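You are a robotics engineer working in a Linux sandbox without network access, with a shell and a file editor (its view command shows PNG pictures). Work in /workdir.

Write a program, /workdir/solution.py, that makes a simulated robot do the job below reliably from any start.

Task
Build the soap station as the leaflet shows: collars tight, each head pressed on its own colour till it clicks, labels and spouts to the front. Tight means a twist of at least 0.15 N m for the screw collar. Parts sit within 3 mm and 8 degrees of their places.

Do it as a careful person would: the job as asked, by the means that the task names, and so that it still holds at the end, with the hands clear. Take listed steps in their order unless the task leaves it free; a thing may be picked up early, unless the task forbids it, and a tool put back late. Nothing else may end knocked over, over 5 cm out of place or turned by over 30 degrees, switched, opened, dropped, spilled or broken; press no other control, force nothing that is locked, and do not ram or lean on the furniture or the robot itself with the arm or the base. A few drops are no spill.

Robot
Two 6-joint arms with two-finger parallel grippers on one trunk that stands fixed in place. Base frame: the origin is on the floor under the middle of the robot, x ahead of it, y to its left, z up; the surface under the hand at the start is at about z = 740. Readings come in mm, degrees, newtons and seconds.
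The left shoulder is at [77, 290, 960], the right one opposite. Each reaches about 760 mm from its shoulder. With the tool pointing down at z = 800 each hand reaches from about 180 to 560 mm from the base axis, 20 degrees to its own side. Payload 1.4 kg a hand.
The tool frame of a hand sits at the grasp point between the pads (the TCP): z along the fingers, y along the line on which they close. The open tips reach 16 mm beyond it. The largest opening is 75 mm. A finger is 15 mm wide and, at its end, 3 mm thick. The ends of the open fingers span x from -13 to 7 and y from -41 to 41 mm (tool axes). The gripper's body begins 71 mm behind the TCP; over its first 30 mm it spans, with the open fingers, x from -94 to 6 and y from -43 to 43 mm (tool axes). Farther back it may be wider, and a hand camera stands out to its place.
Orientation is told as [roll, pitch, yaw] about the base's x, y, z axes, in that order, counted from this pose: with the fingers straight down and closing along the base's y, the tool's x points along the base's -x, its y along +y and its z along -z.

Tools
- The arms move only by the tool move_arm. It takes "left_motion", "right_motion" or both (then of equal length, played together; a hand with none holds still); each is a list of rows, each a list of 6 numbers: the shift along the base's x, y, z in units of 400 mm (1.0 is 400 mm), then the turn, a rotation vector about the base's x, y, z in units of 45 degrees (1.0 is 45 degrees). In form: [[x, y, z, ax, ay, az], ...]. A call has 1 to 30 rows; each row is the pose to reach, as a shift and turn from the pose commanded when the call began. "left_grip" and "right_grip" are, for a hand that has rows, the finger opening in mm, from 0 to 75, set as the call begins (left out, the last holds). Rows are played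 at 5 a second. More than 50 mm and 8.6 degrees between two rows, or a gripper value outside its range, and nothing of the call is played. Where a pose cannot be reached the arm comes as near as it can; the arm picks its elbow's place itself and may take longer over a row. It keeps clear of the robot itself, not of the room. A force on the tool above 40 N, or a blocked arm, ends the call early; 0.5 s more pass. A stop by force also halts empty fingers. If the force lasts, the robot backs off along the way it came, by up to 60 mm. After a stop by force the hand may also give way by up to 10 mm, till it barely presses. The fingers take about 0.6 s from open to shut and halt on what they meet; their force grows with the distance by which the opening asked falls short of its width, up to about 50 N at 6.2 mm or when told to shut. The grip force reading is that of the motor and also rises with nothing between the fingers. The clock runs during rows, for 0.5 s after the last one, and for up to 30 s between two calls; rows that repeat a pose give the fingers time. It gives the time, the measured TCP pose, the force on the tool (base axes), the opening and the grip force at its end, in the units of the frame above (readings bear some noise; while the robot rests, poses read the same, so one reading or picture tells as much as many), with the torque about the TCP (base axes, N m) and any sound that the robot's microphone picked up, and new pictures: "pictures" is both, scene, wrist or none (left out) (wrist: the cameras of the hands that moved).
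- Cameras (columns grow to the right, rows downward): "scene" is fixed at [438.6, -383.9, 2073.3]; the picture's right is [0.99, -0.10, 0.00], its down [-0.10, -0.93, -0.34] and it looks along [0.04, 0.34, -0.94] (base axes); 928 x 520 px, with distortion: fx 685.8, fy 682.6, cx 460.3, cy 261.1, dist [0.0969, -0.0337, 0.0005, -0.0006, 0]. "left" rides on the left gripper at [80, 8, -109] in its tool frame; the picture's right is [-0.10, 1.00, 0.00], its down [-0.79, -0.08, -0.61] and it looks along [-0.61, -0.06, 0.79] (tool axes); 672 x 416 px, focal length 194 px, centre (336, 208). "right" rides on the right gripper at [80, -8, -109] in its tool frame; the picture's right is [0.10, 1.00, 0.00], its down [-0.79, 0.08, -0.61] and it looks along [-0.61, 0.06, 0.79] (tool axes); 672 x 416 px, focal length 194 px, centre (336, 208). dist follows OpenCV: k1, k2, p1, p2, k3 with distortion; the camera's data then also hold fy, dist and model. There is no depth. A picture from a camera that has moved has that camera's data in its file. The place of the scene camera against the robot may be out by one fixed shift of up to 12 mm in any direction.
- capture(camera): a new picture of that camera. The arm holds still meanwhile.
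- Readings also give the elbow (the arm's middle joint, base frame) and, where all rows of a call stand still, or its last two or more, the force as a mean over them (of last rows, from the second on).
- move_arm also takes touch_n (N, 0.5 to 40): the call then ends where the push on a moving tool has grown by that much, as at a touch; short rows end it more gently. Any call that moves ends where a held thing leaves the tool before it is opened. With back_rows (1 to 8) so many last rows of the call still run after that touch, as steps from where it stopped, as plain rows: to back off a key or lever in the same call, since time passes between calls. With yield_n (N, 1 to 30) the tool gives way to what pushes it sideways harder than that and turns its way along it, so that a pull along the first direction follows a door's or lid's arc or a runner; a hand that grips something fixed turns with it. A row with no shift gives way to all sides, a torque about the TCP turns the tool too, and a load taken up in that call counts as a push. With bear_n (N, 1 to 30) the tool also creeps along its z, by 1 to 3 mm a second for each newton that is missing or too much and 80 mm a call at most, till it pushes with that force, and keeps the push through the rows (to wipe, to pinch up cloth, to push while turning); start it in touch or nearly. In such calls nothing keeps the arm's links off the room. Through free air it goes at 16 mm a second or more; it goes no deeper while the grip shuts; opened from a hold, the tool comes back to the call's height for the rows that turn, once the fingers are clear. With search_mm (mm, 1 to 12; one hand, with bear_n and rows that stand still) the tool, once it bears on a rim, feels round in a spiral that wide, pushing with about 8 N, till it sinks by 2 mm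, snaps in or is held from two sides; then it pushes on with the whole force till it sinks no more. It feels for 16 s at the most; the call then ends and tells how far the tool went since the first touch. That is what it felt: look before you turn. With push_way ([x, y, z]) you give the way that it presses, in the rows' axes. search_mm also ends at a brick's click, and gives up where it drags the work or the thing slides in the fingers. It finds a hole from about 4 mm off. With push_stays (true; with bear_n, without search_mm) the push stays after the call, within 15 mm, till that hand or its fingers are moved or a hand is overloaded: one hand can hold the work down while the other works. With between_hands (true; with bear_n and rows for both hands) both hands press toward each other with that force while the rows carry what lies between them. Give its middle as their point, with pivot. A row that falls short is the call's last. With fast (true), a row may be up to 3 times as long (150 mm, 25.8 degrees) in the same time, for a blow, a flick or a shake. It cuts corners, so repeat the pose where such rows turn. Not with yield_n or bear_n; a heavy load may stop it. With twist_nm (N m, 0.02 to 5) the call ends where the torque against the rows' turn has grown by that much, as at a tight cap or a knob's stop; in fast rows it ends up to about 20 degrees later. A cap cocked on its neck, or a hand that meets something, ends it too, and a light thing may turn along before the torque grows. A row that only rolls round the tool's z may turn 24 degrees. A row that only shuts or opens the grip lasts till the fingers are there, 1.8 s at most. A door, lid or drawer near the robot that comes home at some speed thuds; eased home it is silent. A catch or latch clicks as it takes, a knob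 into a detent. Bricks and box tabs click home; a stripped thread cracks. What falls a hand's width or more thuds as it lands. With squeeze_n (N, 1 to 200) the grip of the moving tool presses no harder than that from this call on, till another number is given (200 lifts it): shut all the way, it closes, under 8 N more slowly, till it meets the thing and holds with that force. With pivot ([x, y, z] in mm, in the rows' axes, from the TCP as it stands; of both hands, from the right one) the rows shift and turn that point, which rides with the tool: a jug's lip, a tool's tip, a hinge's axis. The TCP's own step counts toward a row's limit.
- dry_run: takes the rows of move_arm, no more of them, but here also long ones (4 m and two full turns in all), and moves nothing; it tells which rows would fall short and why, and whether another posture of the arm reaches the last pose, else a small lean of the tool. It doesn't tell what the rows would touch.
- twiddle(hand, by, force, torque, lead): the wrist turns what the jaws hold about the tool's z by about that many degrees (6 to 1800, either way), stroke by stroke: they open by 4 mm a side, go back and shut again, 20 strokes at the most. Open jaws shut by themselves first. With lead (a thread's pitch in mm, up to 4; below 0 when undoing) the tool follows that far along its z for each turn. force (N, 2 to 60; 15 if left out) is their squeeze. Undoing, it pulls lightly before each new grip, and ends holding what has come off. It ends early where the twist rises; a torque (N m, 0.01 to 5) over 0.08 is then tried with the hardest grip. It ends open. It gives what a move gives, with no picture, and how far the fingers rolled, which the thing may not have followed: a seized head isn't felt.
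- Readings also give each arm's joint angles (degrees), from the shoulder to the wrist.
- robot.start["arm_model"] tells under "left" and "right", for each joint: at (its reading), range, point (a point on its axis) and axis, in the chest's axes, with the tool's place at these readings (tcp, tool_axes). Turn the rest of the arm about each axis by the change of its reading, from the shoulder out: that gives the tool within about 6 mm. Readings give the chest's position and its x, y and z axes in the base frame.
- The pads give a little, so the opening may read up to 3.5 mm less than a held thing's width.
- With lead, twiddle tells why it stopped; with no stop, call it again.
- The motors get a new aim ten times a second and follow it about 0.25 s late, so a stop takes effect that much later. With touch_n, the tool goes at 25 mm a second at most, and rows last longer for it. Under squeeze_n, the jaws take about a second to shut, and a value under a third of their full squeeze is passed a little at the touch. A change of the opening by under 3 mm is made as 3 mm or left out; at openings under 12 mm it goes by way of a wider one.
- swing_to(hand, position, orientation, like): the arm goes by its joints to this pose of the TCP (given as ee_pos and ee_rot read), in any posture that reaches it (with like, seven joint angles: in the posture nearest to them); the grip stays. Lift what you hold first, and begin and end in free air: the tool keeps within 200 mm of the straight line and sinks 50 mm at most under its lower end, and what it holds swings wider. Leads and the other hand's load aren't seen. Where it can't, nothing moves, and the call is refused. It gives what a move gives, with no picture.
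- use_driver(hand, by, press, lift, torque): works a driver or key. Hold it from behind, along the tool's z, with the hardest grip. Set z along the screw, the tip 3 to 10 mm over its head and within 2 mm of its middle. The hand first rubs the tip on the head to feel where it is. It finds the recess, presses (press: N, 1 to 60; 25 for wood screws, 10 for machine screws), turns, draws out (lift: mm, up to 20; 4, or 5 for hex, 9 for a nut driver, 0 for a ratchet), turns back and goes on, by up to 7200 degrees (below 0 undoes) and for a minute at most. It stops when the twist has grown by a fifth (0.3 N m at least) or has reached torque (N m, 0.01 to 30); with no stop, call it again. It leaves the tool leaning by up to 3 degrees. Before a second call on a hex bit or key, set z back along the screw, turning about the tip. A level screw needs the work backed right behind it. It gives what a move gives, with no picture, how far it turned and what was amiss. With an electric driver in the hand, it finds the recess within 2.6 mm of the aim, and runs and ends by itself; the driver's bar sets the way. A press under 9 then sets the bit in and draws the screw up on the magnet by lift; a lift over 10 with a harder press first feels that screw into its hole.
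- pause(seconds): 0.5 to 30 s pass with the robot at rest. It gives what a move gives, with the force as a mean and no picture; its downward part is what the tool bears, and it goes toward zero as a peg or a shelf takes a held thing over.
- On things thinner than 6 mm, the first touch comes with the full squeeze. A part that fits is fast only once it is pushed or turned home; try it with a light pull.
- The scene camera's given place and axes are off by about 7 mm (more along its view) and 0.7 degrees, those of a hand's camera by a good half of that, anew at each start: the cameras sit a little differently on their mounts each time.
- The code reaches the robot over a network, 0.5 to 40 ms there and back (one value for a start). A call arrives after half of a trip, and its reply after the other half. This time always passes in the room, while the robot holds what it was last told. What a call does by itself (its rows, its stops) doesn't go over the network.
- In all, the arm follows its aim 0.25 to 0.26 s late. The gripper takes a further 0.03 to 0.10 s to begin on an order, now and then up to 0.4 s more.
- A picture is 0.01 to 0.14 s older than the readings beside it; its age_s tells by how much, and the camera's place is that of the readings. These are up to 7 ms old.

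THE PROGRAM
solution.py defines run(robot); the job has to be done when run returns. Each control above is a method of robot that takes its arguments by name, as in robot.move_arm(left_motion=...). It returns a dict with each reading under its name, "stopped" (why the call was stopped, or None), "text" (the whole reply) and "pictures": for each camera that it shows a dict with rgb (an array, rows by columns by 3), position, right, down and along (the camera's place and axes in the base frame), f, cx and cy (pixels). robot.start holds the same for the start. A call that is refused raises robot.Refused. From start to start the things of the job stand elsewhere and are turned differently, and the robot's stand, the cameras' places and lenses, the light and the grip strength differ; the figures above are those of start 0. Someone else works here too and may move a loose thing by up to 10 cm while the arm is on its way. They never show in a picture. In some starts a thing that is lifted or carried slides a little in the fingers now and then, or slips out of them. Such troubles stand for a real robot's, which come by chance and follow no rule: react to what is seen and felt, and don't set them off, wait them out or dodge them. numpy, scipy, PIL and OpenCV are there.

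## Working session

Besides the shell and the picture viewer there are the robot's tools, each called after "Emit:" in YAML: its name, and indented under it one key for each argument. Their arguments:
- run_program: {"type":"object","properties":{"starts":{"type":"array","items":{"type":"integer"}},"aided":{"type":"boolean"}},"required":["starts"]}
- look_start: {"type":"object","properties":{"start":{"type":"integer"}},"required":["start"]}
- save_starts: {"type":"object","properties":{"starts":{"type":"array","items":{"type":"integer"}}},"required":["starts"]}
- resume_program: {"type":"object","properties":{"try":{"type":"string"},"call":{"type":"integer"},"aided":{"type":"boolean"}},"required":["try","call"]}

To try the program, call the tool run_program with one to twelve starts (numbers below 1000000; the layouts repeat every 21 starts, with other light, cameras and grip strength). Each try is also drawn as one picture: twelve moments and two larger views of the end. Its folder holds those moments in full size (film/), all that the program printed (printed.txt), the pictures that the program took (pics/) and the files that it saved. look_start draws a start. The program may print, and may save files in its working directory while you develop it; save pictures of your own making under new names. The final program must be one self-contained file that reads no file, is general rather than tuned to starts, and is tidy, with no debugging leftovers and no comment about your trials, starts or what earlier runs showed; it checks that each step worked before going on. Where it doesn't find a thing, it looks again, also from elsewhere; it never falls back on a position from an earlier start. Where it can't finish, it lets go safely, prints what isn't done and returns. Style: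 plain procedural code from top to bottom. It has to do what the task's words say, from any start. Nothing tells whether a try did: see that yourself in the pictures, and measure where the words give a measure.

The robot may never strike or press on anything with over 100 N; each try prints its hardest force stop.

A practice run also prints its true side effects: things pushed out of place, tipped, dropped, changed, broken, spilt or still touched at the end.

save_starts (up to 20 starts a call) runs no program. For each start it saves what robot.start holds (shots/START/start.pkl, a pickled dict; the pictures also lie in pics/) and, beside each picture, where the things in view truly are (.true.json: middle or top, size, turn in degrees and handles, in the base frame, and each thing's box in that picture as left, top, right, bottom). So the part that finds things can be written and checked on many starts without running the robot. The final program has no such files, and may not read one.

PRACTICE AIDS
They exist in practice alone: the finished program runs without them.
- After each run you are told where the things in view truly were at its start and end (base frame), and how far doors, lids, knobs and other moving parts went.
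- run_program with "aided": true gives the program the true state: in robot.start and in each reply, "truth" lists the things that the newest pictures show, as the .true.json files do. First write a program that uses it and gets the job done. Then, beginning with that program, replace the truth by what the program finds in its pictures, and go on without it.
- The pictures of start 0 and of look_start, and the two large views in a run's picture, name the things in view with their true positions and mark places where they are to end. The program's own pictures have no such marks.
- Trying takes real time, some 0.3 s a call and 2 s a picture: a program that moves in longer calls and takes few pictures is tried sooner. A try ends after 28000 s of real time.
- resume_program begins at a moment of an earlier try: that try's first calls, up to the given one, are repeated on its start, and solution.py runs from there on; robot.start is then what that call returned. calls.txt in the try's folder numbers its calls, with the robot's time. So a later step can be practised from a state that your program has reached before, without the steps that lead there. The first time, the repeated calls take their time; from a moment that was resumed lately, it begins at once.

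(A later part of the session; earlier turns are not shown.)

```bash
cd /workdir; wc -l src/*.py; cat build.py
```

```text
  187 src/10_poses.py
  197 src/20_shapes.py
  263 src/30_fit.py
  195 src/40_find.py
  287 src/50_motion.py
  143 src/55_survey.py
  188 src/60_plan.py
  433 src/70_job.py
 1893 total
import sys,glob
text='\n\n'.join(open(f).read() for f in sorted(glob.glob('/workdir/src/[0-9]*.py')))
open('/workdir/dev/core.py','w').write(text)
for f in sys.argv[1:]: text+='\n\n'+open(f).read()
open('/workdir/solution.py','w').write(text)
```

```bash
cd /workdir; cat src/10_poses.py src/20_shapes.py
```

```text
"""Build the soap station: bottles, locking bar, pump inserts, collars, pump heads.

Lengths are in mm and angles in degrees; a pose is a 4x4 matrix. Things are found by laying
models of their shapes on the hand cameras' pictures. The holder also serves as the gauge by
which the arms' readings are corrected.
"""
import itertools
import math

import cv2
import numpy as np
from scipy import ndimage
from scipy.linalg import block_diag
from scipy.optimize import least_squares
from scipy.spatial import ConvexHull
from scipy.spatial.transform import Rotation

TABLE = 740.0
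SIDE = {'left': 1.0, 'right': -1.0}
COLOURS = ('purple', 'orange', 'teal')

JOB = {}      # the robot and its latest reply
ARMS = {}     # for each hand: its errors, its camera's mount, its command, what it holds
THINGS = {}   # for each thing that has been found: its kind, shape and pose


class Trouble(Exception):
    """A step did not work; it may be tried again."""


class Stuck(Exception):
    """The job can't be finished."""


# ---------------------------------------------------------------- poses

DOWN = np.diag([-1.0, 1.0, -1.0, 1.0])


def shift(x=0.0, y=0.0, z=0.0):
    T = np.eye(4)
    T[:3, 3] = x, y, z
    return T


def turn(axis, angle):
    i, j = {'x': (1, 2), 'y': (2, 0), 'z': (0, 1)}[axis]
    c, s = math.cos(math.radians(angle)), math.sin(math.radians(angle))
    T = np.eye(4)
    T[i, i], T[i, j], T[j, i], T[j, j] = c, -s, s, c
    return T


def inverse(T):
    back = np.eye(4)
    back[:3, :3] = T[:3, :3].T
    back[:3, 3] = -T[:3, :3].T @ T[:3, 3]
    return back


def twist(six):
    """The pose for a rotation vector and a shift."""
    T = shift(*six[3:])
    T[:3, :3] = cv2.Rodrigues(np.radians(np.array(six[:3], float)))[0]
    return T


def untwist(T):
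    return np.r_[Rotation.from_matrix(T[:3, :3]).as_rotvec(degrees=True), T[:3, 3]]


def moved(T, points):
    return np.asarray(points, float) @ T[:3, :3].T + T[:3, 3]


def wrapped(angle, period=360.0):
    return (angle + period / 2) % period - period / 2


def heading(T):
    return math.degrees(math.atan2(T[1, 0], T[0, 0]))


def slant(T):
    """How far a pose's z is from upright."""
    return math.degrees(math.acos(np.clip(T[2, 2], -1, 1)))


def upright(T, z):
    return shift(T[0, 3], T[1, 3], z) @ turn('z', heading(T))


def raised(T, by):
    return shift(z=by) @ T


def apart(A, B):
    return float(np.linalg.norm(A[:3, 3] - B[:3, 3]))


def aim(point, yaw, lean=0.0, tilt=0.0):
    """A tool pose. Lean tips the fingers away from the camera, tilt along their closing line."""
    return shift(*point) @ turn('z', yaw) @ turn('y', -lean) @ turn('x', tilt) @ DOWN


def spread(sigmas, frame=np.eye(4)):
    """The covariance of a small twist, given its deviations in a frame with this pose."""
    R, (x, y, z) = frame[:3, :3], frame[:3, 3]
    lever = np.radians(np.array([[0, -z, y], [z, 0, -x], [-y, x, 0]]))
    carry = np.block([[R, np.zeros((3, 3))], [lever @ R, R]])
    return carry @ np.diag(np.square(sigmas)) @ carry.T


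# ---------------------------------------------------------------- the arms' geometry

JOINTS_LOW = np.array([-148, -88, 14, -88, 2, -118.0])
JOINTS_HIGH = np.array([173, 118, 175, 88, 178, 118.0])
UPPER_ARM, FOREARM = 264.0, math.hypot(245, 60)


def shoulder(hand):
    return shift(60, 300 * SIDE[hand], 960)


def forward(hand, q):
    """The tool's pose, from the shoulder, for six joint angles."""
    s = SIDE[hand]
    return (turn('z', -s * q[0]) @ shift(20) @ turn('y', q[1]) @ shift(z=UPPER_ARM) @ turn('y', q[2] - 90)
            @ shift(245, 0, 60) @ turn('y', q[3]) @ shift(74) @ turn('z', s * (q[4] - 90))
            @ turn('x', -s * q[5]) @ shift(166.3, 0, -44) @ turn('y', 90))


def backward(hand, T):
    """The joint angles for a tool pose given from the shoulder, and the reach left over."""
    s = SIDE[hand]
    wrist = T[:3, 3] - T[:3, :3] @ (44, 0, 166.3)
    azimuth = math.degrees(math.atan2(wrist[1], wrist[0]))
    local = turn('z', -azimuth) @ T
    yaw = math.degrees(math.asin(max(-1.0, min(1.0, local[1, 2]))))
    pitch = math.atan2(-local[2, 2], local[0, 2])
    out = math.hypot(wrist[0], wrist[1]) - 20 - 74 * math.cos(pitch)
    up = wrist[2] + 74 * math.sin(pitch)
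    span = math.hypot(out, up)
    bend = math.acos(max(-1.0, min(1.0, (span ** 2 - UPPER_ARM ** 2 - FOREARM ** 2) / (2 * UPPER_ARM * FOREARM))))
    lift = math.atan2(out, up) - math.atan2(FOREARM * math.sin(bend), UPPER_ARM + FOREARM * math.cos(bend))
    lift, elbow, pitch = map(math.degrees, (lift, bend + math.atan2(60, 245), pitch))
    rest = turn('z', -yaw) @ turn('y', -pitch) @ local
    roll = math.degrees(math.atan2(rest[2, 1], rest[1, 1]))
    q = np.array([-s * azimuth, lift, elbow, pitch - lift - elbow + 90, 90 + s * yaw, -s * roll])
    return q, UPPER_ARM + FOREARM - span


def true_pose(hand, q, errors):
    """Where the tool truly is. The errors are those of the joints, the shoulder and the tool."""
    return shoulder(hand) @ twist(errors[6:12]) @ forward(hand, q + errors[:6]) @ twist(errors[12:])


def set_errors(hand, errors):
    ARMS[hand].update(errors=errors, from_room=inverse(shoulder(hand) @ twist(errors[6:12])),
                      from_tool=inverse(twist(errors[12:])))


def joints_for(hand, T):
    """The joint readings at which the tool truly has this pose, and the reach left over."""
    arm = ARMS[hand]
    q, spare = backward(hand, arm['from_room'] @ T @ arm['from_tool'])
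    return q - arm['errors'][:6], spare


def leeway(hand, T):
    """How well a pose is within the arm's range: the least margin, in mm or degrees."""
    q, spare = joints_for(hand, T)
    return min(spare, (q - JOINTS_LOW).min(), (JOINTS_HIGH - q).min())


def read_pose(hand):
    reply = JOB['reply']
    roll, pitch, yaw = reply[hand + '_ee_rot']
    return aim(reply[hand + '_ee_pos'], yaw, -pitch, roll)


def read_joints(hand):
    return backward(hand, inverse(shoulder(hand)) @ read_pose(hand))[0]


def tool(hand):
    return true_pose(hand, read_joints(hand), ARMS[hand]['errors'])
# ---------------------------------------------------------------- shapes

FLOOR = 12.0          # the holder's floor above the table
PITCH = 75.0          # from one pocket to the next
NECK_TOP = 118.0      # above a bottle's foot
BAR_HOLE = 14.5
BAR_SEAT = 102.0      # the posts' shoulders above the table


def solid(corners, paint, step=3.0, holes=()):
    """A convex solid with points along its edges and the normals of the faces that meet there.

    Holes, as (x, radius), go right through it along z.
    """
    corners = np.array(corners, float)
    hull = ConvexHull(corners)
    samples = []
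    for face, (triangle, neighbours) in enumerate(zip(hull.simplices, hull.neighbors)):
        for k, other in enumerate(neighbours):
            first, second = hull.equations[face, :3], hull.equations[other, :3]
            if other > face and first @ second < 0.9999:
                a, b = corners[np.delete(triangle, k)]
                length = np.linalg.norm(b - a)
                count = max(1, round(length / step))
                samples += [np.r_[a + (b - a) * (i + 0.5) / count, (b - a) / length, first, second, length / count]
                            for i in range(count)]
    for (x, radius), (z, up) in itertools.product(holes, ((corners[:, 2].min(), -1), (corners[:, 2].max(), 1))):
        count = round(radius * 5)
        for c, s in ((math.cos(a), math.sin(a)) for a in np.arange(count) * 2 * math.pi / count):
            samples.append(np.r_[x + radius * c, radius * s, z, -s, c, 0, 0, 0, up, -c, -s, 0, 2 * math.pi / 5])
    samples = np.array(samples)
    middle = (corners.min(0) + corners.max(0)) / 2
    return dict(paint=paint, holes=holes, corners=corners[hull.vertices], planes=np.unique(hull.equations.round(6), axis=0),
                middle=middle, radius=np.linalg.norm(corners - middle, axis=1).max(), points=samples[:, :3],
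                tangents=samples[:, 3:6], first=samples[:, 6:9], second=samples[:, 9:12], lengths=samples[:, 12])


def box(xs, ys, zs, paint):
    return solid(list(itertools.product(xs, ys, zs)), paint)


def lathe(profile, paint, x=0.0, y=0.0, sides=20):
    """A round solid from (radius, height) pairs."""
    widen = 2 / (1 + math.cos(math.pi / sides))
    return solid([(x + widen * r * math.cos(a), y + widen * r * math.sin(a), z) for r, z in profile
                  for a in np.arange(sides) * 2 * math.pi / sides], paint, 2.0)


def disc(radius, z, paint, x=0.0):
    return lathe([(radius, z), (radius, z + 0.1)], paint, x)


def holder_shape():
    """The front, with the name plates, is towards -y."""
    shape = [box((-136.5, 136.5), (-42.8, 42.8), (FLOOR - 0.3, FLOOR), 'steel')]
    wall = [(25.2, FLOOR), (29.5, FLOOR), (29.5, FLOOR + 24.1), (25.2, FLOOR + 21.6)]
    for x, colour in zip((-PITCH, 0, PITCH), COLOURS):
        for yaw in (0, 90, 180, 270):
            shape.append(solid(moved(shift(x) @ turn('z', yaw), [(u, s * u, z) for u, z in wall for s in (-1, 1)]),
                               'black'))
        shape.append(box((x - 23.3, x + 23.3), (-29.8, -29.5), (FLOOR + 1.5, FLOOR + 18), colour))
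    for x in (-122, 122):
        shape.append(lathe([(7, FLOOR), (7, BAR_SEAT)], 'post', x))
        shape.append(lathe([(4, BAR_SEAT), (4, 116.3), (2, 118.3)], 'post', x))
    return shape


def bottle_shape(colour):
    """The label is towards -y."""
    corner = [(21 + 3 * math.cos(a) - inset, 21 + 3 * math.sin(a) - inset, z) for a in np.radians([0, 45, 90])
              for z, inset in ((0, 1.5), (2, 0), (87.5, 0), (89.5, 1.5))]
    return [solid(np.vstack([moved(turn('z', yaw), corner) for yaw in (0, 90, 180, 270)]), colour),
            lathe([(12, 89.5), (12, NECK_TOP + 0.3)], colour), disc(8.2, NECK_TOP + 0.3, 'hole'),
            box((-19.5, 19.5), (-24.2, -24), (33, 77), 'label')]


def insert_shape():
    """Heights count from the underside of the flange."""
    return [lathe([(12.1, 0), (12.1, 2)], 'white'), lathe([(6.5, 2), (6.5, 18.7)], 'white'),
            lathe([(3.4, 18.7), (3.4, 32)], 'white'), lathe([(7.2, -28), (7.2, 0)], 'white'),
            lathe([(2.8, -95), (2.8, -28)], 'white')]


def collar_shape():
    return [lathe([(16.5, 0), (16.5, 17), (15.7, 18)], 'chrome'), disc(15.7, 18, 'mirror'), disc(7.3, 18.1, 'bore')]


def head_shape(colour):
    """The spout is towards -y."""
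    return [lathe([(11.4, 0), (11.4, 10)], colour), lathe([(13.5, 10), (13.5, 16.7), (12.5, 17.7)], colour),
            box((-4, 4), (-40, 0), (12.3, 16.8), colour)]


def bar_shape():
    return [solid(list(itertools.product((-135, 135), (-21, 21), (0, 10.9))), 'black',
                  holes=[(x, BAR_HOLE) for x in (-PITCH, 0, PITCH)])]


def rest_shape():
    return [box((-106, 106), (-6, 6), (0, 12), 'wood')] + [box((x - 6, x + 6), (-30, 30), (0, 12), 'wood')
                                                           for x in (-100, 100)]


def block_shape():
    return [box((-90, 90), (-27.5, 27.5), (0, 100), 'wood')]


def leaflet_shape():
    """It leans back, towards +y, from its lower edge."""
    return [box((-210, 210), (0, 30), (0, 3), 'paper'),
            solid([(x, y, z) for x in (-210, 210) for y, z in ((0, 0), (135, 265), (135, 0))], 'label', 9)]


def stand_shape():
    return [box((-62, 163), (-433, 433), (790, 858), 'black')]


# The room that each kind takes up, as upright prisms with rounded corners:
# x, y, half length, half width, corner radius, bottom, top.
BULK = dict(
    holder=[(0, 0, 137, 43, 0, 0, FLOOR), (0, 0, 105, 30, 0, 0, 37),
            (-122, 0, 7, 7, 7, 0, BAR_SEAT), (122, 0, 7, 7, 7, 0, BAR_SEAT),
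            (-122, 0, 4, 4, 4, 0, 119), (122, 0, 4, 4, 4, 0, 119)],
    bottle=[(0, 0, 24, 24, 3, 0, 89.5), (0, 0, 12, 12, 12, 0, NECK_TOP)],
    bar=[(0, 0, 135, 21, 0, 0, 11)],
    rest=[(0, 0, 106, 6, 0, 0, 12), (-100, 0, 6, 30, 0, 0, 12), (100, 0, 6, 30, 0, 0, 12)],
    block=[(0, 0, 90, 27.5, 0, 0, 100)],
    leaflet=[(0, z / 2 + 50, 220, 60, 0, z, z + 45) for z in range(0, 270, 45)],
    stand=[(50, 0, 112, 432, 0, 790, 858), (60, 300, 50, 50, 50, 850, 1010), (60, -300, 50, 50, 50, 850, 1010)],
    insert=[(0, 0, 12, 12, 12, 0, 2), (0, 0, 6.5, 6.5, 6.5, -95, 18.5), (0, 0, 3.5, 3.5, 3.5, 0, 31.5)],
    collar=[(0, 0, 16.5, 16.5, 16.5, 0, 18)],
    head=[(0, 0, 13.5, 13.5, 13.5, 0, 18), (0, -20, 4, 20, 0, 12, 17)])

# A finger from its tip back, as (z, least x, thickness); its flat side is at x = 7.5.
FINGER = ((17, -7, 2.5), (-13, -28, 6.5), (-54, -88, 24), (-71, -92, 24))

# The fingers' outlines as the left hand's camera sees them, in the tool's axes with the jaws shut.
FINGER_OUTLINES = {
    -1: [(-27.2, -23.7, -61.7), (7.3, -23.9, -61.6), (7.6, -23.5, -54), (7.6, -6.4, -13.4), (7.3, -2.1, 11.6),
         (5.5, -1.4, 18.5), (-6.7, -0.3, 15.2), (-50.7, -2.7, -34.6)],
    1: [(-42, 1, -25.2), (-7.1, -0.7, 14.6), (3.6, 0.1, 18), (6.7, 1.4, 14.3), (7.4, 6, -13.5),
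        (7.1, 21.6, -50.1), (4.6, 23.5, -68.5), (-37.3, 24.8, -67.5)]}


def finger_shape(side, grown=0.0):
    return [solid([(x, side * y, z + grown) for z, back, thick in pair for x in (back - grown, 7.5 + grown)
                   for y in (-grown, thick + grown)], 'hand') for pair in zip(FINGER, FINGER[1:])]


def corners_of(shape):
    return np.vstack([piece['corners'] for piece in shape])


def skin(shape, step):
    """Points all over the solids of a shape, about a step apart."""
    points = []
    for piece in shape:
        for a, b, c in piece['corners'][ConvexHull(piece['corners']).simplices]:
            n = int(max(np.linalg.norm(b - a), np.linalg.norm(c - a), np.linalg.norm(c - b)) / step * 2) + 1
            points += [a + (b - a) * i / n + (c - a) * j / n for i in range(n + 1) for j in range(n + 1 - i)]
    points = np.vstack([corners_of(shape), points])
    return points[np.unique(np.round(points / step), axis=0, return_index=True)[1]]


PALM = [box((-94, 8), (-45, 45), (-101, -66), 'hand'), lathe([(31, -240), (31, -101)], 'hand', -44, 0, 10)]
FINGER_MASKS = {side: finger_shape(side, 1.2) for side in (-1, 1)}
FINGER_SKINS = {side: np.vstack([skin(finger_shape(side)[:1], 4), skin(finger_shape(side)[1:], 9)]) for side in (-1, 1)}
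PALM_SKINS = {hand: skin(PALM + [box((-15, 75), (3 * s, 13 * s), (-131, -117), 'hand'),
                                 box((73, 100), (-5 * s, 21 * s), (-131, -103), 'hand')], 13)
              for hand, s in SIDE.items()}


def add_thing(name, kind, pose=None, colour=None):
    """Note a thing. Its pose is None while it is not known. It may sit on a base; its seat is its pose there."""
    shapes = dict(holder=holder_shape, bottle=bottle_shape, bar=bar_shape, rest=rest_shape, block=block_shape,
                  insert=insert_shape, collar=collar_shape, head=head_shape, leaflet=leaflet_shape, stand=stand_shape)
    shape = shapes[kind](colour) if colour else shapes[kind]()
    size = np.linalg.norm(corners_of(shape), axis=1).max()
    THINGS[name] = dict(name=name, kind=kind, colour=colour, shape=shape, size=size, pose=pose, last=pose,
                        hand=None, base=None, seat=None, votes=0, tried=[])
    return THINGS[name]


def group(base):
    """A thing and all that sits on it, each with its pose on the base."""
    return [(base, np.eye(4))] + [(thing, thing['seat']) for thing in THINGS.values() if thing['base'] == base['name']]


def set_pose(base, pose):
    for thing, seat in group(base):
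        thing['pose'] = None if pose is None else pose @ seat
        thing['last'] = thing['last'] if pose is None else thing['pose']


def set_seat(thing, base, seat):
    thing.update(base=base['name'], seat=seat)
    set_pose(base, base['pose'])
```

```bash
cd /workdir; cat src/30_fit.py src/40_find.py
```

```text
# ---------------------------------------------------------------- laying shapes on pictures

# Brightness, red less green, and yellow less blue, all relative to the table top.
PAINTS = dict(table=(1, 0, 0), steel=(0.85, 0.04, -0.2), post=(0.9, 0.03, -0.13), black=(0.15, 0, -0.03),
              purple=(0.38, 0.28, -0.18), orange=(0.58, 0.43, 0.56), teal=(0.45, -0.43, -0.33), wood=(0.6, 0.2, 0.3),
              white=(0.95, 0, -0.15), label=(1, 0, -0.1), paper=(1, 0, -0.12), hand=(0.15, 0, 0), hole=(0.1, 0, 0),
              chrome=(0.8, 0, -0.1), mirror=(0.7, 0, -0.1), bore=(0.15, 0, 0))
CHANGEABLE = ('post', 'white', 'chrome', 'mirror', 'bore')   # may look lighter or darker than their surroundings
TONE_WEIGHTS = np.array([1, 2, 2.0])


def project(view, points):
    """Pixels for points in the camera's axes."""
    return points[..., :2] / np.maximum(points[..., 2:], 1e-3) * view['f'] + view['centre']


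def rays(view, pixels):
    return np.c_[(pixels - view['centre']) / view['f'], np.ones(len(pixels))]


def sample(image, pixels):
    pixels = pixels.astype(np.float32)
    return cv2.remap(image, pixels[..., 0], pixels[..., 1], cv2.INTER_LINEAR, borderMode=cv2.BORDER_REPLICATE)


def tones_of(rgb):
    """The picture in the tones of PAINTS. The table is the bright, yellowish bulk of its upper half."""
    some = rgb[2:len(rgb) // 2, 2::4].reshape(-1, 3).astype(np.float32)
    some = some[some.sum(1) >= np.median(some.sum(1))]
    yellow = (some[:, 0] + some[:, 1]) / 2 / (some[:, 2] + 1)
    low, high = np.percentile(yellow, (40, 85))
    c = rgb / np.maximum(np.median(some[(yellow >= low) & (yellow <= high)], axis=0), 1)
    return np.dstack([c.mean(2), c[..., 0] - c[..., 1], (c[..., 0] + c[..., 1]) / 2 - c[..., 2]]).astype(np.float32)


def make_view(hand, picture):
    """A picture with the readings and the holding that go with it."""
    return dict(hand=hand, tones=tones_of(picture['rgb']), f=picture['f'],
                centre=np.array([picture['cx'], picture['cy']]) - 0.5, joints=read_joints(hand),
                opening=JOB['reply'][hand + '_opening'], held=ARMS[hand]['held'], grasp=ARMS[hand]['grasp'])


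def camera(view):
    arm = ARMS[view['hand']]
    return true_pose(view['hand'], view['joints'], arm['errors']) @ arm['mount']


def hand_pieces(view):
    """The solids of the hand, each with its pose in the camera's axes."""
    T = inverse(ARMS[view['hand']]['mount'])
    return [(T, piece) for piece in PALM] + [(T @ shift(y=side * view['opening'] / 2), piece)
                                             for side in (-1, 1) for piece in FINGER_MASKS[side]]


def surroundings(view, without=()):
    """The solids of the hand and of the known things, each with its pose in the camera's axes."""
    pieces, from_room = hand_pieces(view), inverse(camera(view))
    for name, thing in THINGS.items():
        if name in without:
            continue
        if name == view['held']:
            T = inverse(view['grasp'] @ ARMS[view['hand']]['mount'])
        elif thing['hand'] is None and thing['pose'] is not None:
            T = from_room @ thing['pose']
        else:
            continue
        pieces += [(T, piece) for piece in thing['shape']]
    return pieces


def cast(directions, pieces):
    """For each ray: the depth and the number of the first piece that it meets, or -1."""
    depth, hit = np.full(len(directions), np.inf), np.full(len(directions), -1)
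    units = directions / np.linalg.norm(directions, axis=1, keepdims=True)
    for number, (T, piece) in enumerate(pieces):
        middle = moved(T, piece['middle'])
        near = np.flatnonzero(middle @ middle - (units @ middle) ** 2 < piece['radius'] ** 2)
        if len(near):
            normals = piece['planes'][:, :3] @ T[:3, :3].T
            slope = directions[near] @ normals.T + 1e-12
            at = (normals @ T[:3, 3] - piece['planes'][:, 3]) / slope
            enter, leave = np.where(slope < 0, at, 0).max(1), np.where(slope > 0, at, np.inf).min(1)
            first = (enter < leave) & (enter > 0) & (enter < depth[near])
            for x, radius in piece['holes']:
                ends = [moved(inverse(T), directions[near] * np.minimum(t, 1e4)[:, None]) for t in (enter, leave)]
                first &= np.maximum(*(np.hypot(end[:, 0] - x, end[:, 1]) for end in ends)) > radius
            depth[near[first]], hit[near[first]] = enter[first], number
    return depth, hit


def across(view, points, tangents):
    """Pixels of points on edges, the edges' normals in the picture, and pixels per mm along them."""
    pixels = project(view, points)
    along = (project(view, points + 0.1 * tangents) - pixels) * 10
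    scale = np.linalg.norm(along, axis=1) + 1e-9
    return pixels, np.c_[along[:, 1], -along[:, 0]] / scale[:, None], scale


def in_picture(view, points, border=4):
    pixels = project(view, points)
    height, width = view['tones'].shape[:2]
    return (points[..., 2] > 15) & (np.abs(pixels - (width / 2, height / 2)) < (width / 2 - border, height / 2 - border)).all(-1)


def outline(view, own, others):
    """Points on the visible outlines of the own pieces, with the paints on both sides."""
    found = []
    for number, (T, piece) in enumerate(own):
        sight = inverse(T)[:3, 3] - piece['points']
        rim = ((sight * piece['first']).sum(1) > 0) != ((sight * piece['second']).sum(1) > 0)
        found.append(np.c_[moved(T, piece['points'][rim]), piece['tangents'][rim] @ T[:3, :3].T,
                           (piece['first'] + piece['second'])[rim] @ T[:3, :3].T, piece['lengths'][rim],
                           np.full(rim.sum(), number)])
    found = np.vstack(found)
    found = found[in_picture(view, found[:, :3])]
    points, outward, numbers = found[:, :3], found[:, 6:9], found[:, 10].astype(int)
    pixels, normals, scale = across(view, points, found[:, 3:6])
    normals *= np.sign(((project(view, points + 0.1 * outward) - pixels) * normals).sum(1))[:, None]
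    pieces = own + others
    depth, hit = cast(rays(view, np.vstack([pixels + k * normals for k in (0, -0.7, 0.7, 2)])), pieces)
    paints = np.array([piece['paint'] for _, piece in pieces] + ['table'])
    _, inner, outer, beyond = paints[hit.reshape(4, -1)]
    clear = ((depth[:len(points)] > points[:, 2] - 0.5) & (inner == paints[numbers]) & (outer != inner)
             & (beyond == outer) & (outer != 'hand'))
    edges = dict(points=points, pixels=pixels, normals=normals, inner=inner, outer=outer,
                 weights=np.minimum(found[:, 9] * scale / 3, 1))
    return {key: value[clear] for key, value in edges.items()}


def steps(edges, change):
    """How well changes of tone, several for each edge point, match the paints there; 1 is a fair match."""
    due = np.array([np.subtract(PAINTS[b], PAINTS[a]) for a, b in zip(edges['inner'], edges['outer'])]) * TONE_WEIGHTS
    size = np.linalg.norm(due, axis=1, keepdims=True) + 1e-6
    signed = np.einsum('nsc,nc->ns', change, due / size * TONE_WEIGHTS) / (0.22 * size + 0.03)
    either = np.isin(edges['inner'], CHANGEABLE) & ~np.isin(edges['outer'], ('black', 'hole'))
    return np.where(either[:, None], np.linalg.norm(change * (1, 1.5, 1.5), axis=2) / 0.11, signed)


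def crossings(view, edges, reach):
    """Where along each edge point's normal the picture has a matching edge, and how clearly."""
    offsets = np.arange(-reach - 1.5, reach + 1.6, 0.5)
    normals = edges['normals']
    line = edges['pixels'][:, None] + offsets[None, :, None] * normals[:, None]
    beside = np.c_[-normals[:, 1], normals[:, 0]][:, None]
    tones = sum(sample(view['tones'], line + k * beside) for k in (-1, 0, 1)) / 3
    match = steps(edges, tones[:, 4:] - tones[:, :-4])
    before, here, after = match[:, :-2], match[:, 1:-1], match[:, 2:]
    peak = (here > before) & (here >= after) & (here > 0)
    at = offsets[3:-3] + np.where(peak, 0.25 * (after - before) / np.where(peak, 2 * here - before - after, 1), 0)
    return at, np.where(peak, 1 - 1 / (1 + np.abs(here) ** 3), 0)


def best_slide(view, edges, reach):
    """The shift of the whole outline, in pixels, at which it matches the picture best."""
    smooth = cv2.GaussianBlur(view['tones'], (0, 0), 1.0)
    slides = np.mgrid[-reach:reach + 0.1:1.5, -reach:reach + 0.1:1.5].reshape(2, -1).T
    outer, inner = (sample(smooth, (edges['pixels'] + k * edges['normals'])[:, None] + slides) for k in (1.5, -1.5))
    return slides[(edges['weights'] @ np.clip(steps(edges, outer - inner), -0.5, 2)).argmax()]


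def fit(view, guess, trace, prior, reach=6, slide=0):
    """Adjust a pose in the camera's axes until the outline that trace gives for it lies on the picture's edges.

    Gives the pose, the information on it, the doubt that is left, the share of the outline that was
    found, and its length. A seventh unknown takes up how much blur and sharpening widen the outline.
    """
    T, stiffness, change = guess, np.linalg.inv(block_diag(prior, 0.15 ** 2)), np.zeros(7)
    stages = [(reach, (reach / 1.5, reach / 2, reach / 3, reach / 4)), (4, (2, 1.5, 1.2, 1)), (2, (1, 0.8, 0.7, 0.6))]
    for span, widths in ([(slide, ())] if slide else []) + stages:
        edges = trace(T)
        weights, normals = edges['weights'], edges['normals']
        if weights.sum() < 5:
            return dict(pose=guess, information=np.zeros((6, 6)), doubt=prior, share=0.0, length=0.0)
        local = moved(inverse(T), edges['points'])
        slopes = np.stack([((project(view, moved(T @ twist(d), local)) - edges['pixels']) * normals).sum(1) * 100
                           for d in np.eye(6) * 0.01] + [np.ones(len(local))], 1)
        pull, change[:6] = stiffness[:, :6] @ untwist(inverse(guess) @ T), 0
        if widths:
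            at, clearness = crossings(view, edges, span)
        else:
            weighted = slopes.T * weights / 4
            change = np.linalg.solve(weighted @ slopes + stiffness, weighted @ normals @ best_slide(view, edges, span) - pull)
        for width in np.repeat(widths, 2):
            votes = clearness * np.exp(-0.5 * ((at - (slopes @ change)[:, None]) / width) ** 2)
            total = votes.sum(1)
            weighted = slopes.T * (weights * total / (total + 0.1)) / (2 * width ** 2)
            change = np.linalg.solve(weighted @ slopes + stiffness, weighted @ ((votes * at).sum(1) / (total + 1e-9)) - pull)
        T = T @ twist(change[:6])
    doubt = np.linalg.inv(weighted @ slopes + stiffness)[:6, :6]
    return dict(pose=T, information=np.linalg.inv(doubt) - stiffness[:6, :6], doubt=doubt, length=float(weights.sum()),
                share=float(weights @ np.minimum(total, 1) / weights.sum()))


def fit_things(view, members, guess, doubt, slide=0, sway=(0.15, 0.4)):
    """Fit a rigid group of (thing, pose in the group) in the room; sway is the doubt about the camera's pose."""
    eye = camera(view)
    guess = inverse(eye) @ guess
    others = surroundings(view, [thing['name'] for thing, _ in members])

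    def trace(T):
        return outline(view, [(T @ place, piece) for thing, place in members for piece in thing['shape']], others)

    result = fit(view, guess, trace, doubt + spread(np.repeat(sway, 3), inverse(guess)), slide=slide)
    return dict(result, in_camera=result['pose'], pose=eye @ result['pose'])


def fit_thing(view, thing, doubt, guess=None, **options):
    return fit_things(view, [(thing, np.eye(4))], thing['pose'] if guess is None else guess, doubt, **options)


# ---------------------------------------------------------------- calibration

def finger_edges(view, T):
    """Points on the outlines of the fingers, for a pose of the tool in the camera's axes."""
    s, points, tangents = SIDE[view['hand']], [], []
    for side, chain in FINGER_OUTLINES.items():
        chain = (np.array(chain) + (0, side * view['opening'] / 2, 0)) * (1, s, 1)
        for a, b in zip(chain, chain[1:]):
            length = np.linalg.norm(b - a)
            count = max(1, int(length / 3))
            points += [a + (b - a) * (i + 0.5) / count for i in range(count)]
            tangents += [(b - a) / length * s] * count
    points = moved(T, points)
    pixels, normals, _ = across(view, points, np.array(tangents) @ T[:3, :3].T)
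    return dict(points=points, pixels=pixels, normals=normals, weights=np.ones(len(points)),
                inner=np.full(len(points), 'hand'), outer=np.full(len(points), 'table'))


def calibrate_mount(hand, views):
    """Find how the camera sits on the hand. The fingers stand out in the mean of several pictures."""
    view = dict(views[-1], tones=np.mean([v['tones'] for v in views], axis=0))
    mount = ARMS[hand]['mount']
    result = fit(view, inverse(mount), lambda T: finger_edges(view, T), spread((0.4, 0.4, 0.4, 3, 3, 5), mount), 20)
    if result['share'] < 0.5:
        raise Trouble(f'the {hand} camera does not show its fingers')
    ARMS[hand]['mount'] = inverse(result['pose'])


ERROR_SIZES = np.array([1, 1, 1, 3, 3, 3, 0.7, 0.7, 0.7, 10, 10, 6, 0.2, 0.2, 0.2, 2, 2, 3])


def calibrate_arms(sightings):
    """Find the arms' errors and the holder's pose from (view, fit of the holder) pairs."""
    start = THINGS['holder']['pose']
    scatter = spread((0.1, 0.1, 0.1, 0.4, 0.4, 0.4))
    roots = [np.linalg.cholesky(np.linalg.inv(np.linalg.inv(result['information'] + np.eye(6) * 1e-3) + scatter)).T
             for _, result in sightings]

    def unpack(x):
        return dict(left=x[:18], right=x[18:36]), start @ twist((0, 0, x[36], x[37], x[38], 0))

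    def misfit(x):
        errors, holder = unpack(x)
        terms = [x[:36] / np.tile(ERROR_SIZES, 2), x[36:] / 100]
        for (view, result), root in zip(sightings, roots):
            eye = true_pose(view['hand'], view['joints'], errors[view['hand']]) @ ARMS[view['hand']]['mount']
            terms.append(root @ untwist(inverse(eye @ result['in_camera']) @ holder))
        return np.concatenate(terms)

    first = np.r_[ARMS['left']['errors'], ARMS['right']['errors'], 0, 0, 0]
    errors, THINGS['holder']['pose'] = unpack(least_squares(misfit, first, loss='soft_l1', f_scale=2, ftol=1e-4).x)
    for hand in SIDE:
        set_errors(hand, errors[hand])
# ---------------------------------------------------------------- finding things

# For each paint: the least and the most of brightness, of redness and of yellowness.
TINTS = dict(table=((0.62, -0.08, -0.05), (2, 0.08, 0.17)), black=((0, -0.15, -0.25), (0.33, 0.15, 0.2)),
             purple=((0, 0.17, -1), (2, 2, 0.12)), orange=((0, 0.35, 0.52), (2, 2, 3)), teal=((0, -2, -2), (2, -0.18, -0.04)),
             wood=((0.28, 0.12, 0.2), (2, 0.35, 0.5)), label=((0.5, -0.13, -0.2), (2, 0.13, 0.12)),
             paper=((0.5, -0.1, -0.3), (2, 0.1, -0.045)), white=((0.6, -0.1, -0.3), (2, 0.1, -0.045)),
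             bore=((0, -0.15, -0.25), (0.42, 0.22, 0.4)))
CELL = 4.0
PLAN = np.stack(np.meshgrid(np.arange(120, 920, CELL), np.arange(-700, 701, CELL), indexing='ij'), -1)
SYMMETRY = dict(holder=180, bottle=90, bar=180, block=180, collar=1)

# How each kind may rest on the table, the usual way first.
RESTS = dict(bar=[shift(z=12), shift()],
             bottle=[shift(), shift(-45, 0, 24) @ turn('y', 90)],
             insert=[shift(z=12) @ turn('y', 84.5)],
             collar=[shift()],
             head=[shift(), shift(z=17.7) @ turn('y', 180)])


def painted(view, paint):
    """Which pixels may show this paint. Chrome is whatever does not look like the table."""
    if paint in ('chrome', 'mirror'):
        return 1 - painted(view, 'table')
    tones = view['tones']
    return cv2.inRange(np.dstack([tones[..., 0], tones[..., 1:] / (tones[..., :1] + 0.1)]), *TINTS[paint]) / np.float32(255)


def uncovered(view):
    """Which pixels show neither the hand nor a known thing."""
    mask = np.ones(view['tones'].shape[:2], np.uint8)
    for T, piece in surroundings(view):
        corners = moved(T, piece['corners'])
        if corners[:, 2].max() > 15:
            corners[:, 2] = np.maximum(corners[:, 2], 5)
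            cv2.fillConvexPoly(mask, cv2.convexHull(project(view, corners).round().astype(np.int32)), 0)
    return cv2.erode(mask, np.ones((5, 5))).astype(np.float32)


def evidence(views, plan, slices):
    """For each (paint, height), a map over the plan with the share of the views that show the paint there."""
    sums = np.zeros((len(slices), *plan.shape[:2], 2), np.float32)
    for view in views:
        free, from_room = uncovered(view), inverse(camera(view))
        layers = {paint: np.dstack([painted(view, paint) * free, free]) for paint in {paint for paint, _ in slices}}
        level = (plan @ from_room[:3, :2].T + from_room[:3, 3]).astype(np.float32)
        for total, (paint, z) in zip(sums, slices):
            points = level + np.float32((TABLE + z) * from_room[:3, 2])
            pixels = points[..., :2] / np.maximum(points[..., 2:], 1) * np.float32(view['f']) + np.float32(view['centre'])
            weight = np.minimum(1, (1.3 * view['f']) ** 2 / np.einsum('ijk,ijk->ij', points, points)) * (points[..., 2] > 15)
            total += cv2.remap(layers[paint], pixels, None, cv2.INTER_LINEAR) * weight[..., None]
    return sums[..., 0] / (sums[..., 1] + 0.15)


def stencils(thing, rest):
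    """Level cuts through a resting thing, as (paint, height): weights that add up to 1 on it and -1 round it."""
    half = int(np.linalg.norm(moved(rest, corners_of(thing['shape']))[:, :2], axis=1).max() / CELL) + 6
    x, y = np.mgrid[-half:half + 1, -half:half + 1] * CELL
    cuts = {}
    for member, seat in (item for item in group(thing) if item[0] is thing or item[0]['kind'] == 'bottle'):
        paint = member['colour'] or ('black' if member['kind'] == 'holder' else member['shape'][0]['paint'])
        pieces = [piece for piece in member['shape'] if piece['paint'] == paint]
        heights = moved(rest @ seat, corners_of(pieces))[:, 2]
        for z in heights.min() + np.ptp(heights) * np.array((0.15, 0.5, 0.83)):
            points = moved(inverse(rest @ seat), np.dstack([x, y, np.full(x.shape, z)]))
            inside = np.any([(points @ p['planes'][:, :3].T + p['planes'][:, 3]).max(-1) < 1 for p in pieces], axis=0)
            away = ndimage.distance_transform_edt(~inside) * CELL
            cuts[paint, z] = inside, (away > 5) & (away < 17)
    if thing['kind'] == 'collar' and slant(rest) < 45:
        cuts = {(paint, z): cuts[paint, z], ('bore', 18): (np.hypot(x, y) < 5, np.abs(np.hypot(x, y) - 18) < 6)}
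    if thing['kind'] == 'leaflet':
        front, ends = (np.abs(x) < 210) & (np.abs(y + 20) < 16), (np.abs(np.abs(x) - 225) < 10) & (np.abs(y) < 16)
        cuts = {(paint, 2): (inside, front | ends), ('table', 2): (front | ends, inside)}
    return {key: np.float32(on / on.sum() - off / off.sum()) for key, (on, off) in cuts.items() if on.any()}


def candidates(thing, views, rest, count, centre=(450, 0), reach=900):
    """The best few (score, pose) for a thing that rests in this way within reach of a point; 1 is the top score."""
    cuts = stencils(thing, rest)
    near = np.abs(PLAN - centre) < reach + thing['size']
    plan = PLAN[near[:, 0, 0]][:, near[0, :, 1]]
    maps = evidence(views, plan, list(cuts))
    allowed = (np.linalg.norm(plan - centre, axis=2) < reach) & (np.hypot(plan[..., 0] - 60, np.abs(plan[..., 1]) - 300) < 850)
    period = SYMMETRY.get(thing['kind'], 360) if slant(rest) < 45 and len(cuts) <= 3 else 360
    found = []
    for yaw in range(0, period, 4 if thing['size'] > 130 else 10):
        score = 1
        for chart, cut in zip(maps, cuts.values()):
            turned = cv2.warpAffine(cut, cv2.getRotationMatrix2D((len(cut) // 2,) * 2, yaw, 1), cut.shape)
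            score = score * np.maximum(cv2.filter2D(chart, -1, turned), 0.02) ** (1 / len(cuts))
        peaks = np.argwhere((score == cv2.dilate(score, np.ones((9, 9)))) & allowed & (score > 0.1))
        found += [(float(score[i, j]), plan[i, j], yaw) for i, j in peaks]
    best = []
    for score, place, yaw in sorted(found, key=lambda item: -item[0]):
        if len(best) < count and all(math.dist(place, p) > 30 or abs(wrapped(yaw - a, period)) > 25 for _, p, a in best):
            best.append((score, place, yaw))
    return [(score, shift(*place, TABLE) @ turn('z', yaw) @ rest) for score, place, yaw in best]


def clearest(views, thing, pose, count):
    """The views that show most of a thing's outline at this pose."""
    def length(view):
        T = inverse(camera(view)) @ pose
        if not in_picture(view, T[:3, 3], -40):
            return 0
        return outline(view, [(T, piece) for piece in thing['shape']], hand_pieces(view))['weights'].sum()
    return [view for seen, view in sorted(zip(map(length, views), views), key=lambda item: -item[0])[:count] if seen > 8]


def refined(views, thing, pose, doubt):
    """Fit a thing that rests on the table to several views. Gives its pose and the share of its outline found."""
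    found, length = 0.0, 1e-6
    for number, view in enumerate(views + views[:1]):
        result = fit_things(view, group(thing), pose, doubt, slide=0 if number else 9, sway=(0.2, 1))
        pose, doubt = result['pose'], result['doubt'] + on_table(pose, 0.5, 0.5)
        found, length = found + result['share'] * result['length'], length + result['length']
    return pose, found / length


def on_table(pose, place, yaw):
    """The doubt about a thing that can only shift and turn on the table."""
    return spread((0.05, 0.05, yaw, place, place, 0.3), inverse(pose) @ shift(*pose[:3, 3]))


def turned_like(pose, other):
    """A pose, or the same turned round, whichever is more like another."""
    return pose @ turn('z', 180 * round((heading(other) - heading(pose)) / 180))


def find(thing, views, ways=1, **region):
    """Search the views for a thing on the table, in its first few ways of resting. Tells whether it was found."""
    set_pose(thing, None)
    found = []
    for rest in RESTS.get(thing['kind'], [shift()])[:ways]:
        for score, guess in candidates(thing, views, rest, 6 if thing['kind'] == 'collar' else 3, **region):
            if thing['kind'] in ('holder', 'block') and thing['last'] is not None:
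                guess = turned_like(guess, thing['last'])
            pose, share = refined(clearest(views, thing, guess, 3), thing, guess, on_table(guess, 6, 12))
            if score > 0.2 and share > 0.35:
                found.append((score * share, upright(pose @ inverse(rest), TABLE) @ rest))
    if found:
        set_pose(thing, max(found, key=lambda item: item[0])[1])
        thing['votes'] = 0
        if thing['kind'] == 'bar' and thing['pose'][2, 3] > TABLE + 6:
            add_thing('rest', 'rest', upright(thing['pose'], TABLE))
    return bool(found)


def looks_bare(view, thing):
    """Whether a view shows mostly table where a thing should be."""
    T = inverse(camera(view)) @ thing['pose']
    points = moved(T, skin(thing['shape'], 9))
    pixels = project(view, points[in_picture(view, points)])
    hit = cast(rays(view, pixels), [(T, piece) for piece in thing['shape']] + surroundings(view, [thing['name']]))[1]
    own = (hit >= 0) & (hit < len(thing['shape']))
    return own.any() and sample(painted(view, 'table'), pixels[None, own]).mean() > 0.4


def tally(view, thing, T, paints):
    """How many pixels would show these paints on a thing's front, for a pose in the camera's axes, and how many do."""
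    corners = corners_of(piece for piece in thing['shape'] if piece['paint'] in paints)
    sight = inverse(T)[:3, 3] - corners.mean(0)
    pixels = project(view, moved(T, corners)[in_picture(view, moved(T, corners), -60)])
    counts = np.zeros(2)
    if len(pixels) and -sight[1] > 0.3 * np.linalg.norm(sight):
        low, high = np.clip([pixels.min(0), pixels.max(0) + 1], 0, view['tones'].shape[1::-1]).astype(int)
        step = max(1, round(math.sqrt(np.prod(high - low) / 900)))
        rows, columns = np.mgrid[low[1]:high[1]:step, low[0]:high[0]:step].reshape(2, -1)
        own = [(T, piece) for piece in thing['shape']]
        hit = cast(rays(view, np.c_[columns, rows]), own + surroundings(view, [thing['name']]))[1]
        for number, piece in enumerate(thing['shape']):
            if piece['paint'] in paints:
                shown = painted(view, piece['paint'])[rows, columns][hit == number]
                counts += step ** 2 * np.array([len(shown), shown.sum()])
    return counts


def front_votes(thing, view):
    """For each turn that leaves a bottle's or the holder's outline as it is: how much a view speaks for it."""
    paints, par = (COLOURS, 0.15) if thing['kind'] == 'holder' else (['label'], 0.2)
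    result = fit_thing(view, thing, on_table(thing['pose'], 1, 1), slide=15, sway=(0.5, 3))
    due, seen = np.transpose([tally(view, thing, result['in_camera'] @ turn('z', yaw), paints)
                              for yaw in range(0, 360, SYMMETRY[thing['kind']])])
    return (seen / par - due) / (due + 150) * (result['share'] > 0.3)


def find_front(thing, views):
    """Turn a bottle's or the holder's pose so that its label or name plates are most likely in front."""
    votes = thing['votes'] + sum(front_votes(thing, view) for view in views)
    set_pose(thing, thing['pose'] @ turn('z', votes.argmax() * SYMMETRY[thing['kind']]))
    thing['votes'] = np.roll(votes, -votes.argmax())


def front_in_doubt(thing):
    return thing['kind'] in ('holder', 'bottle') and thing['votes'][0] < thing['votes'][1:].max() + 0.5
```

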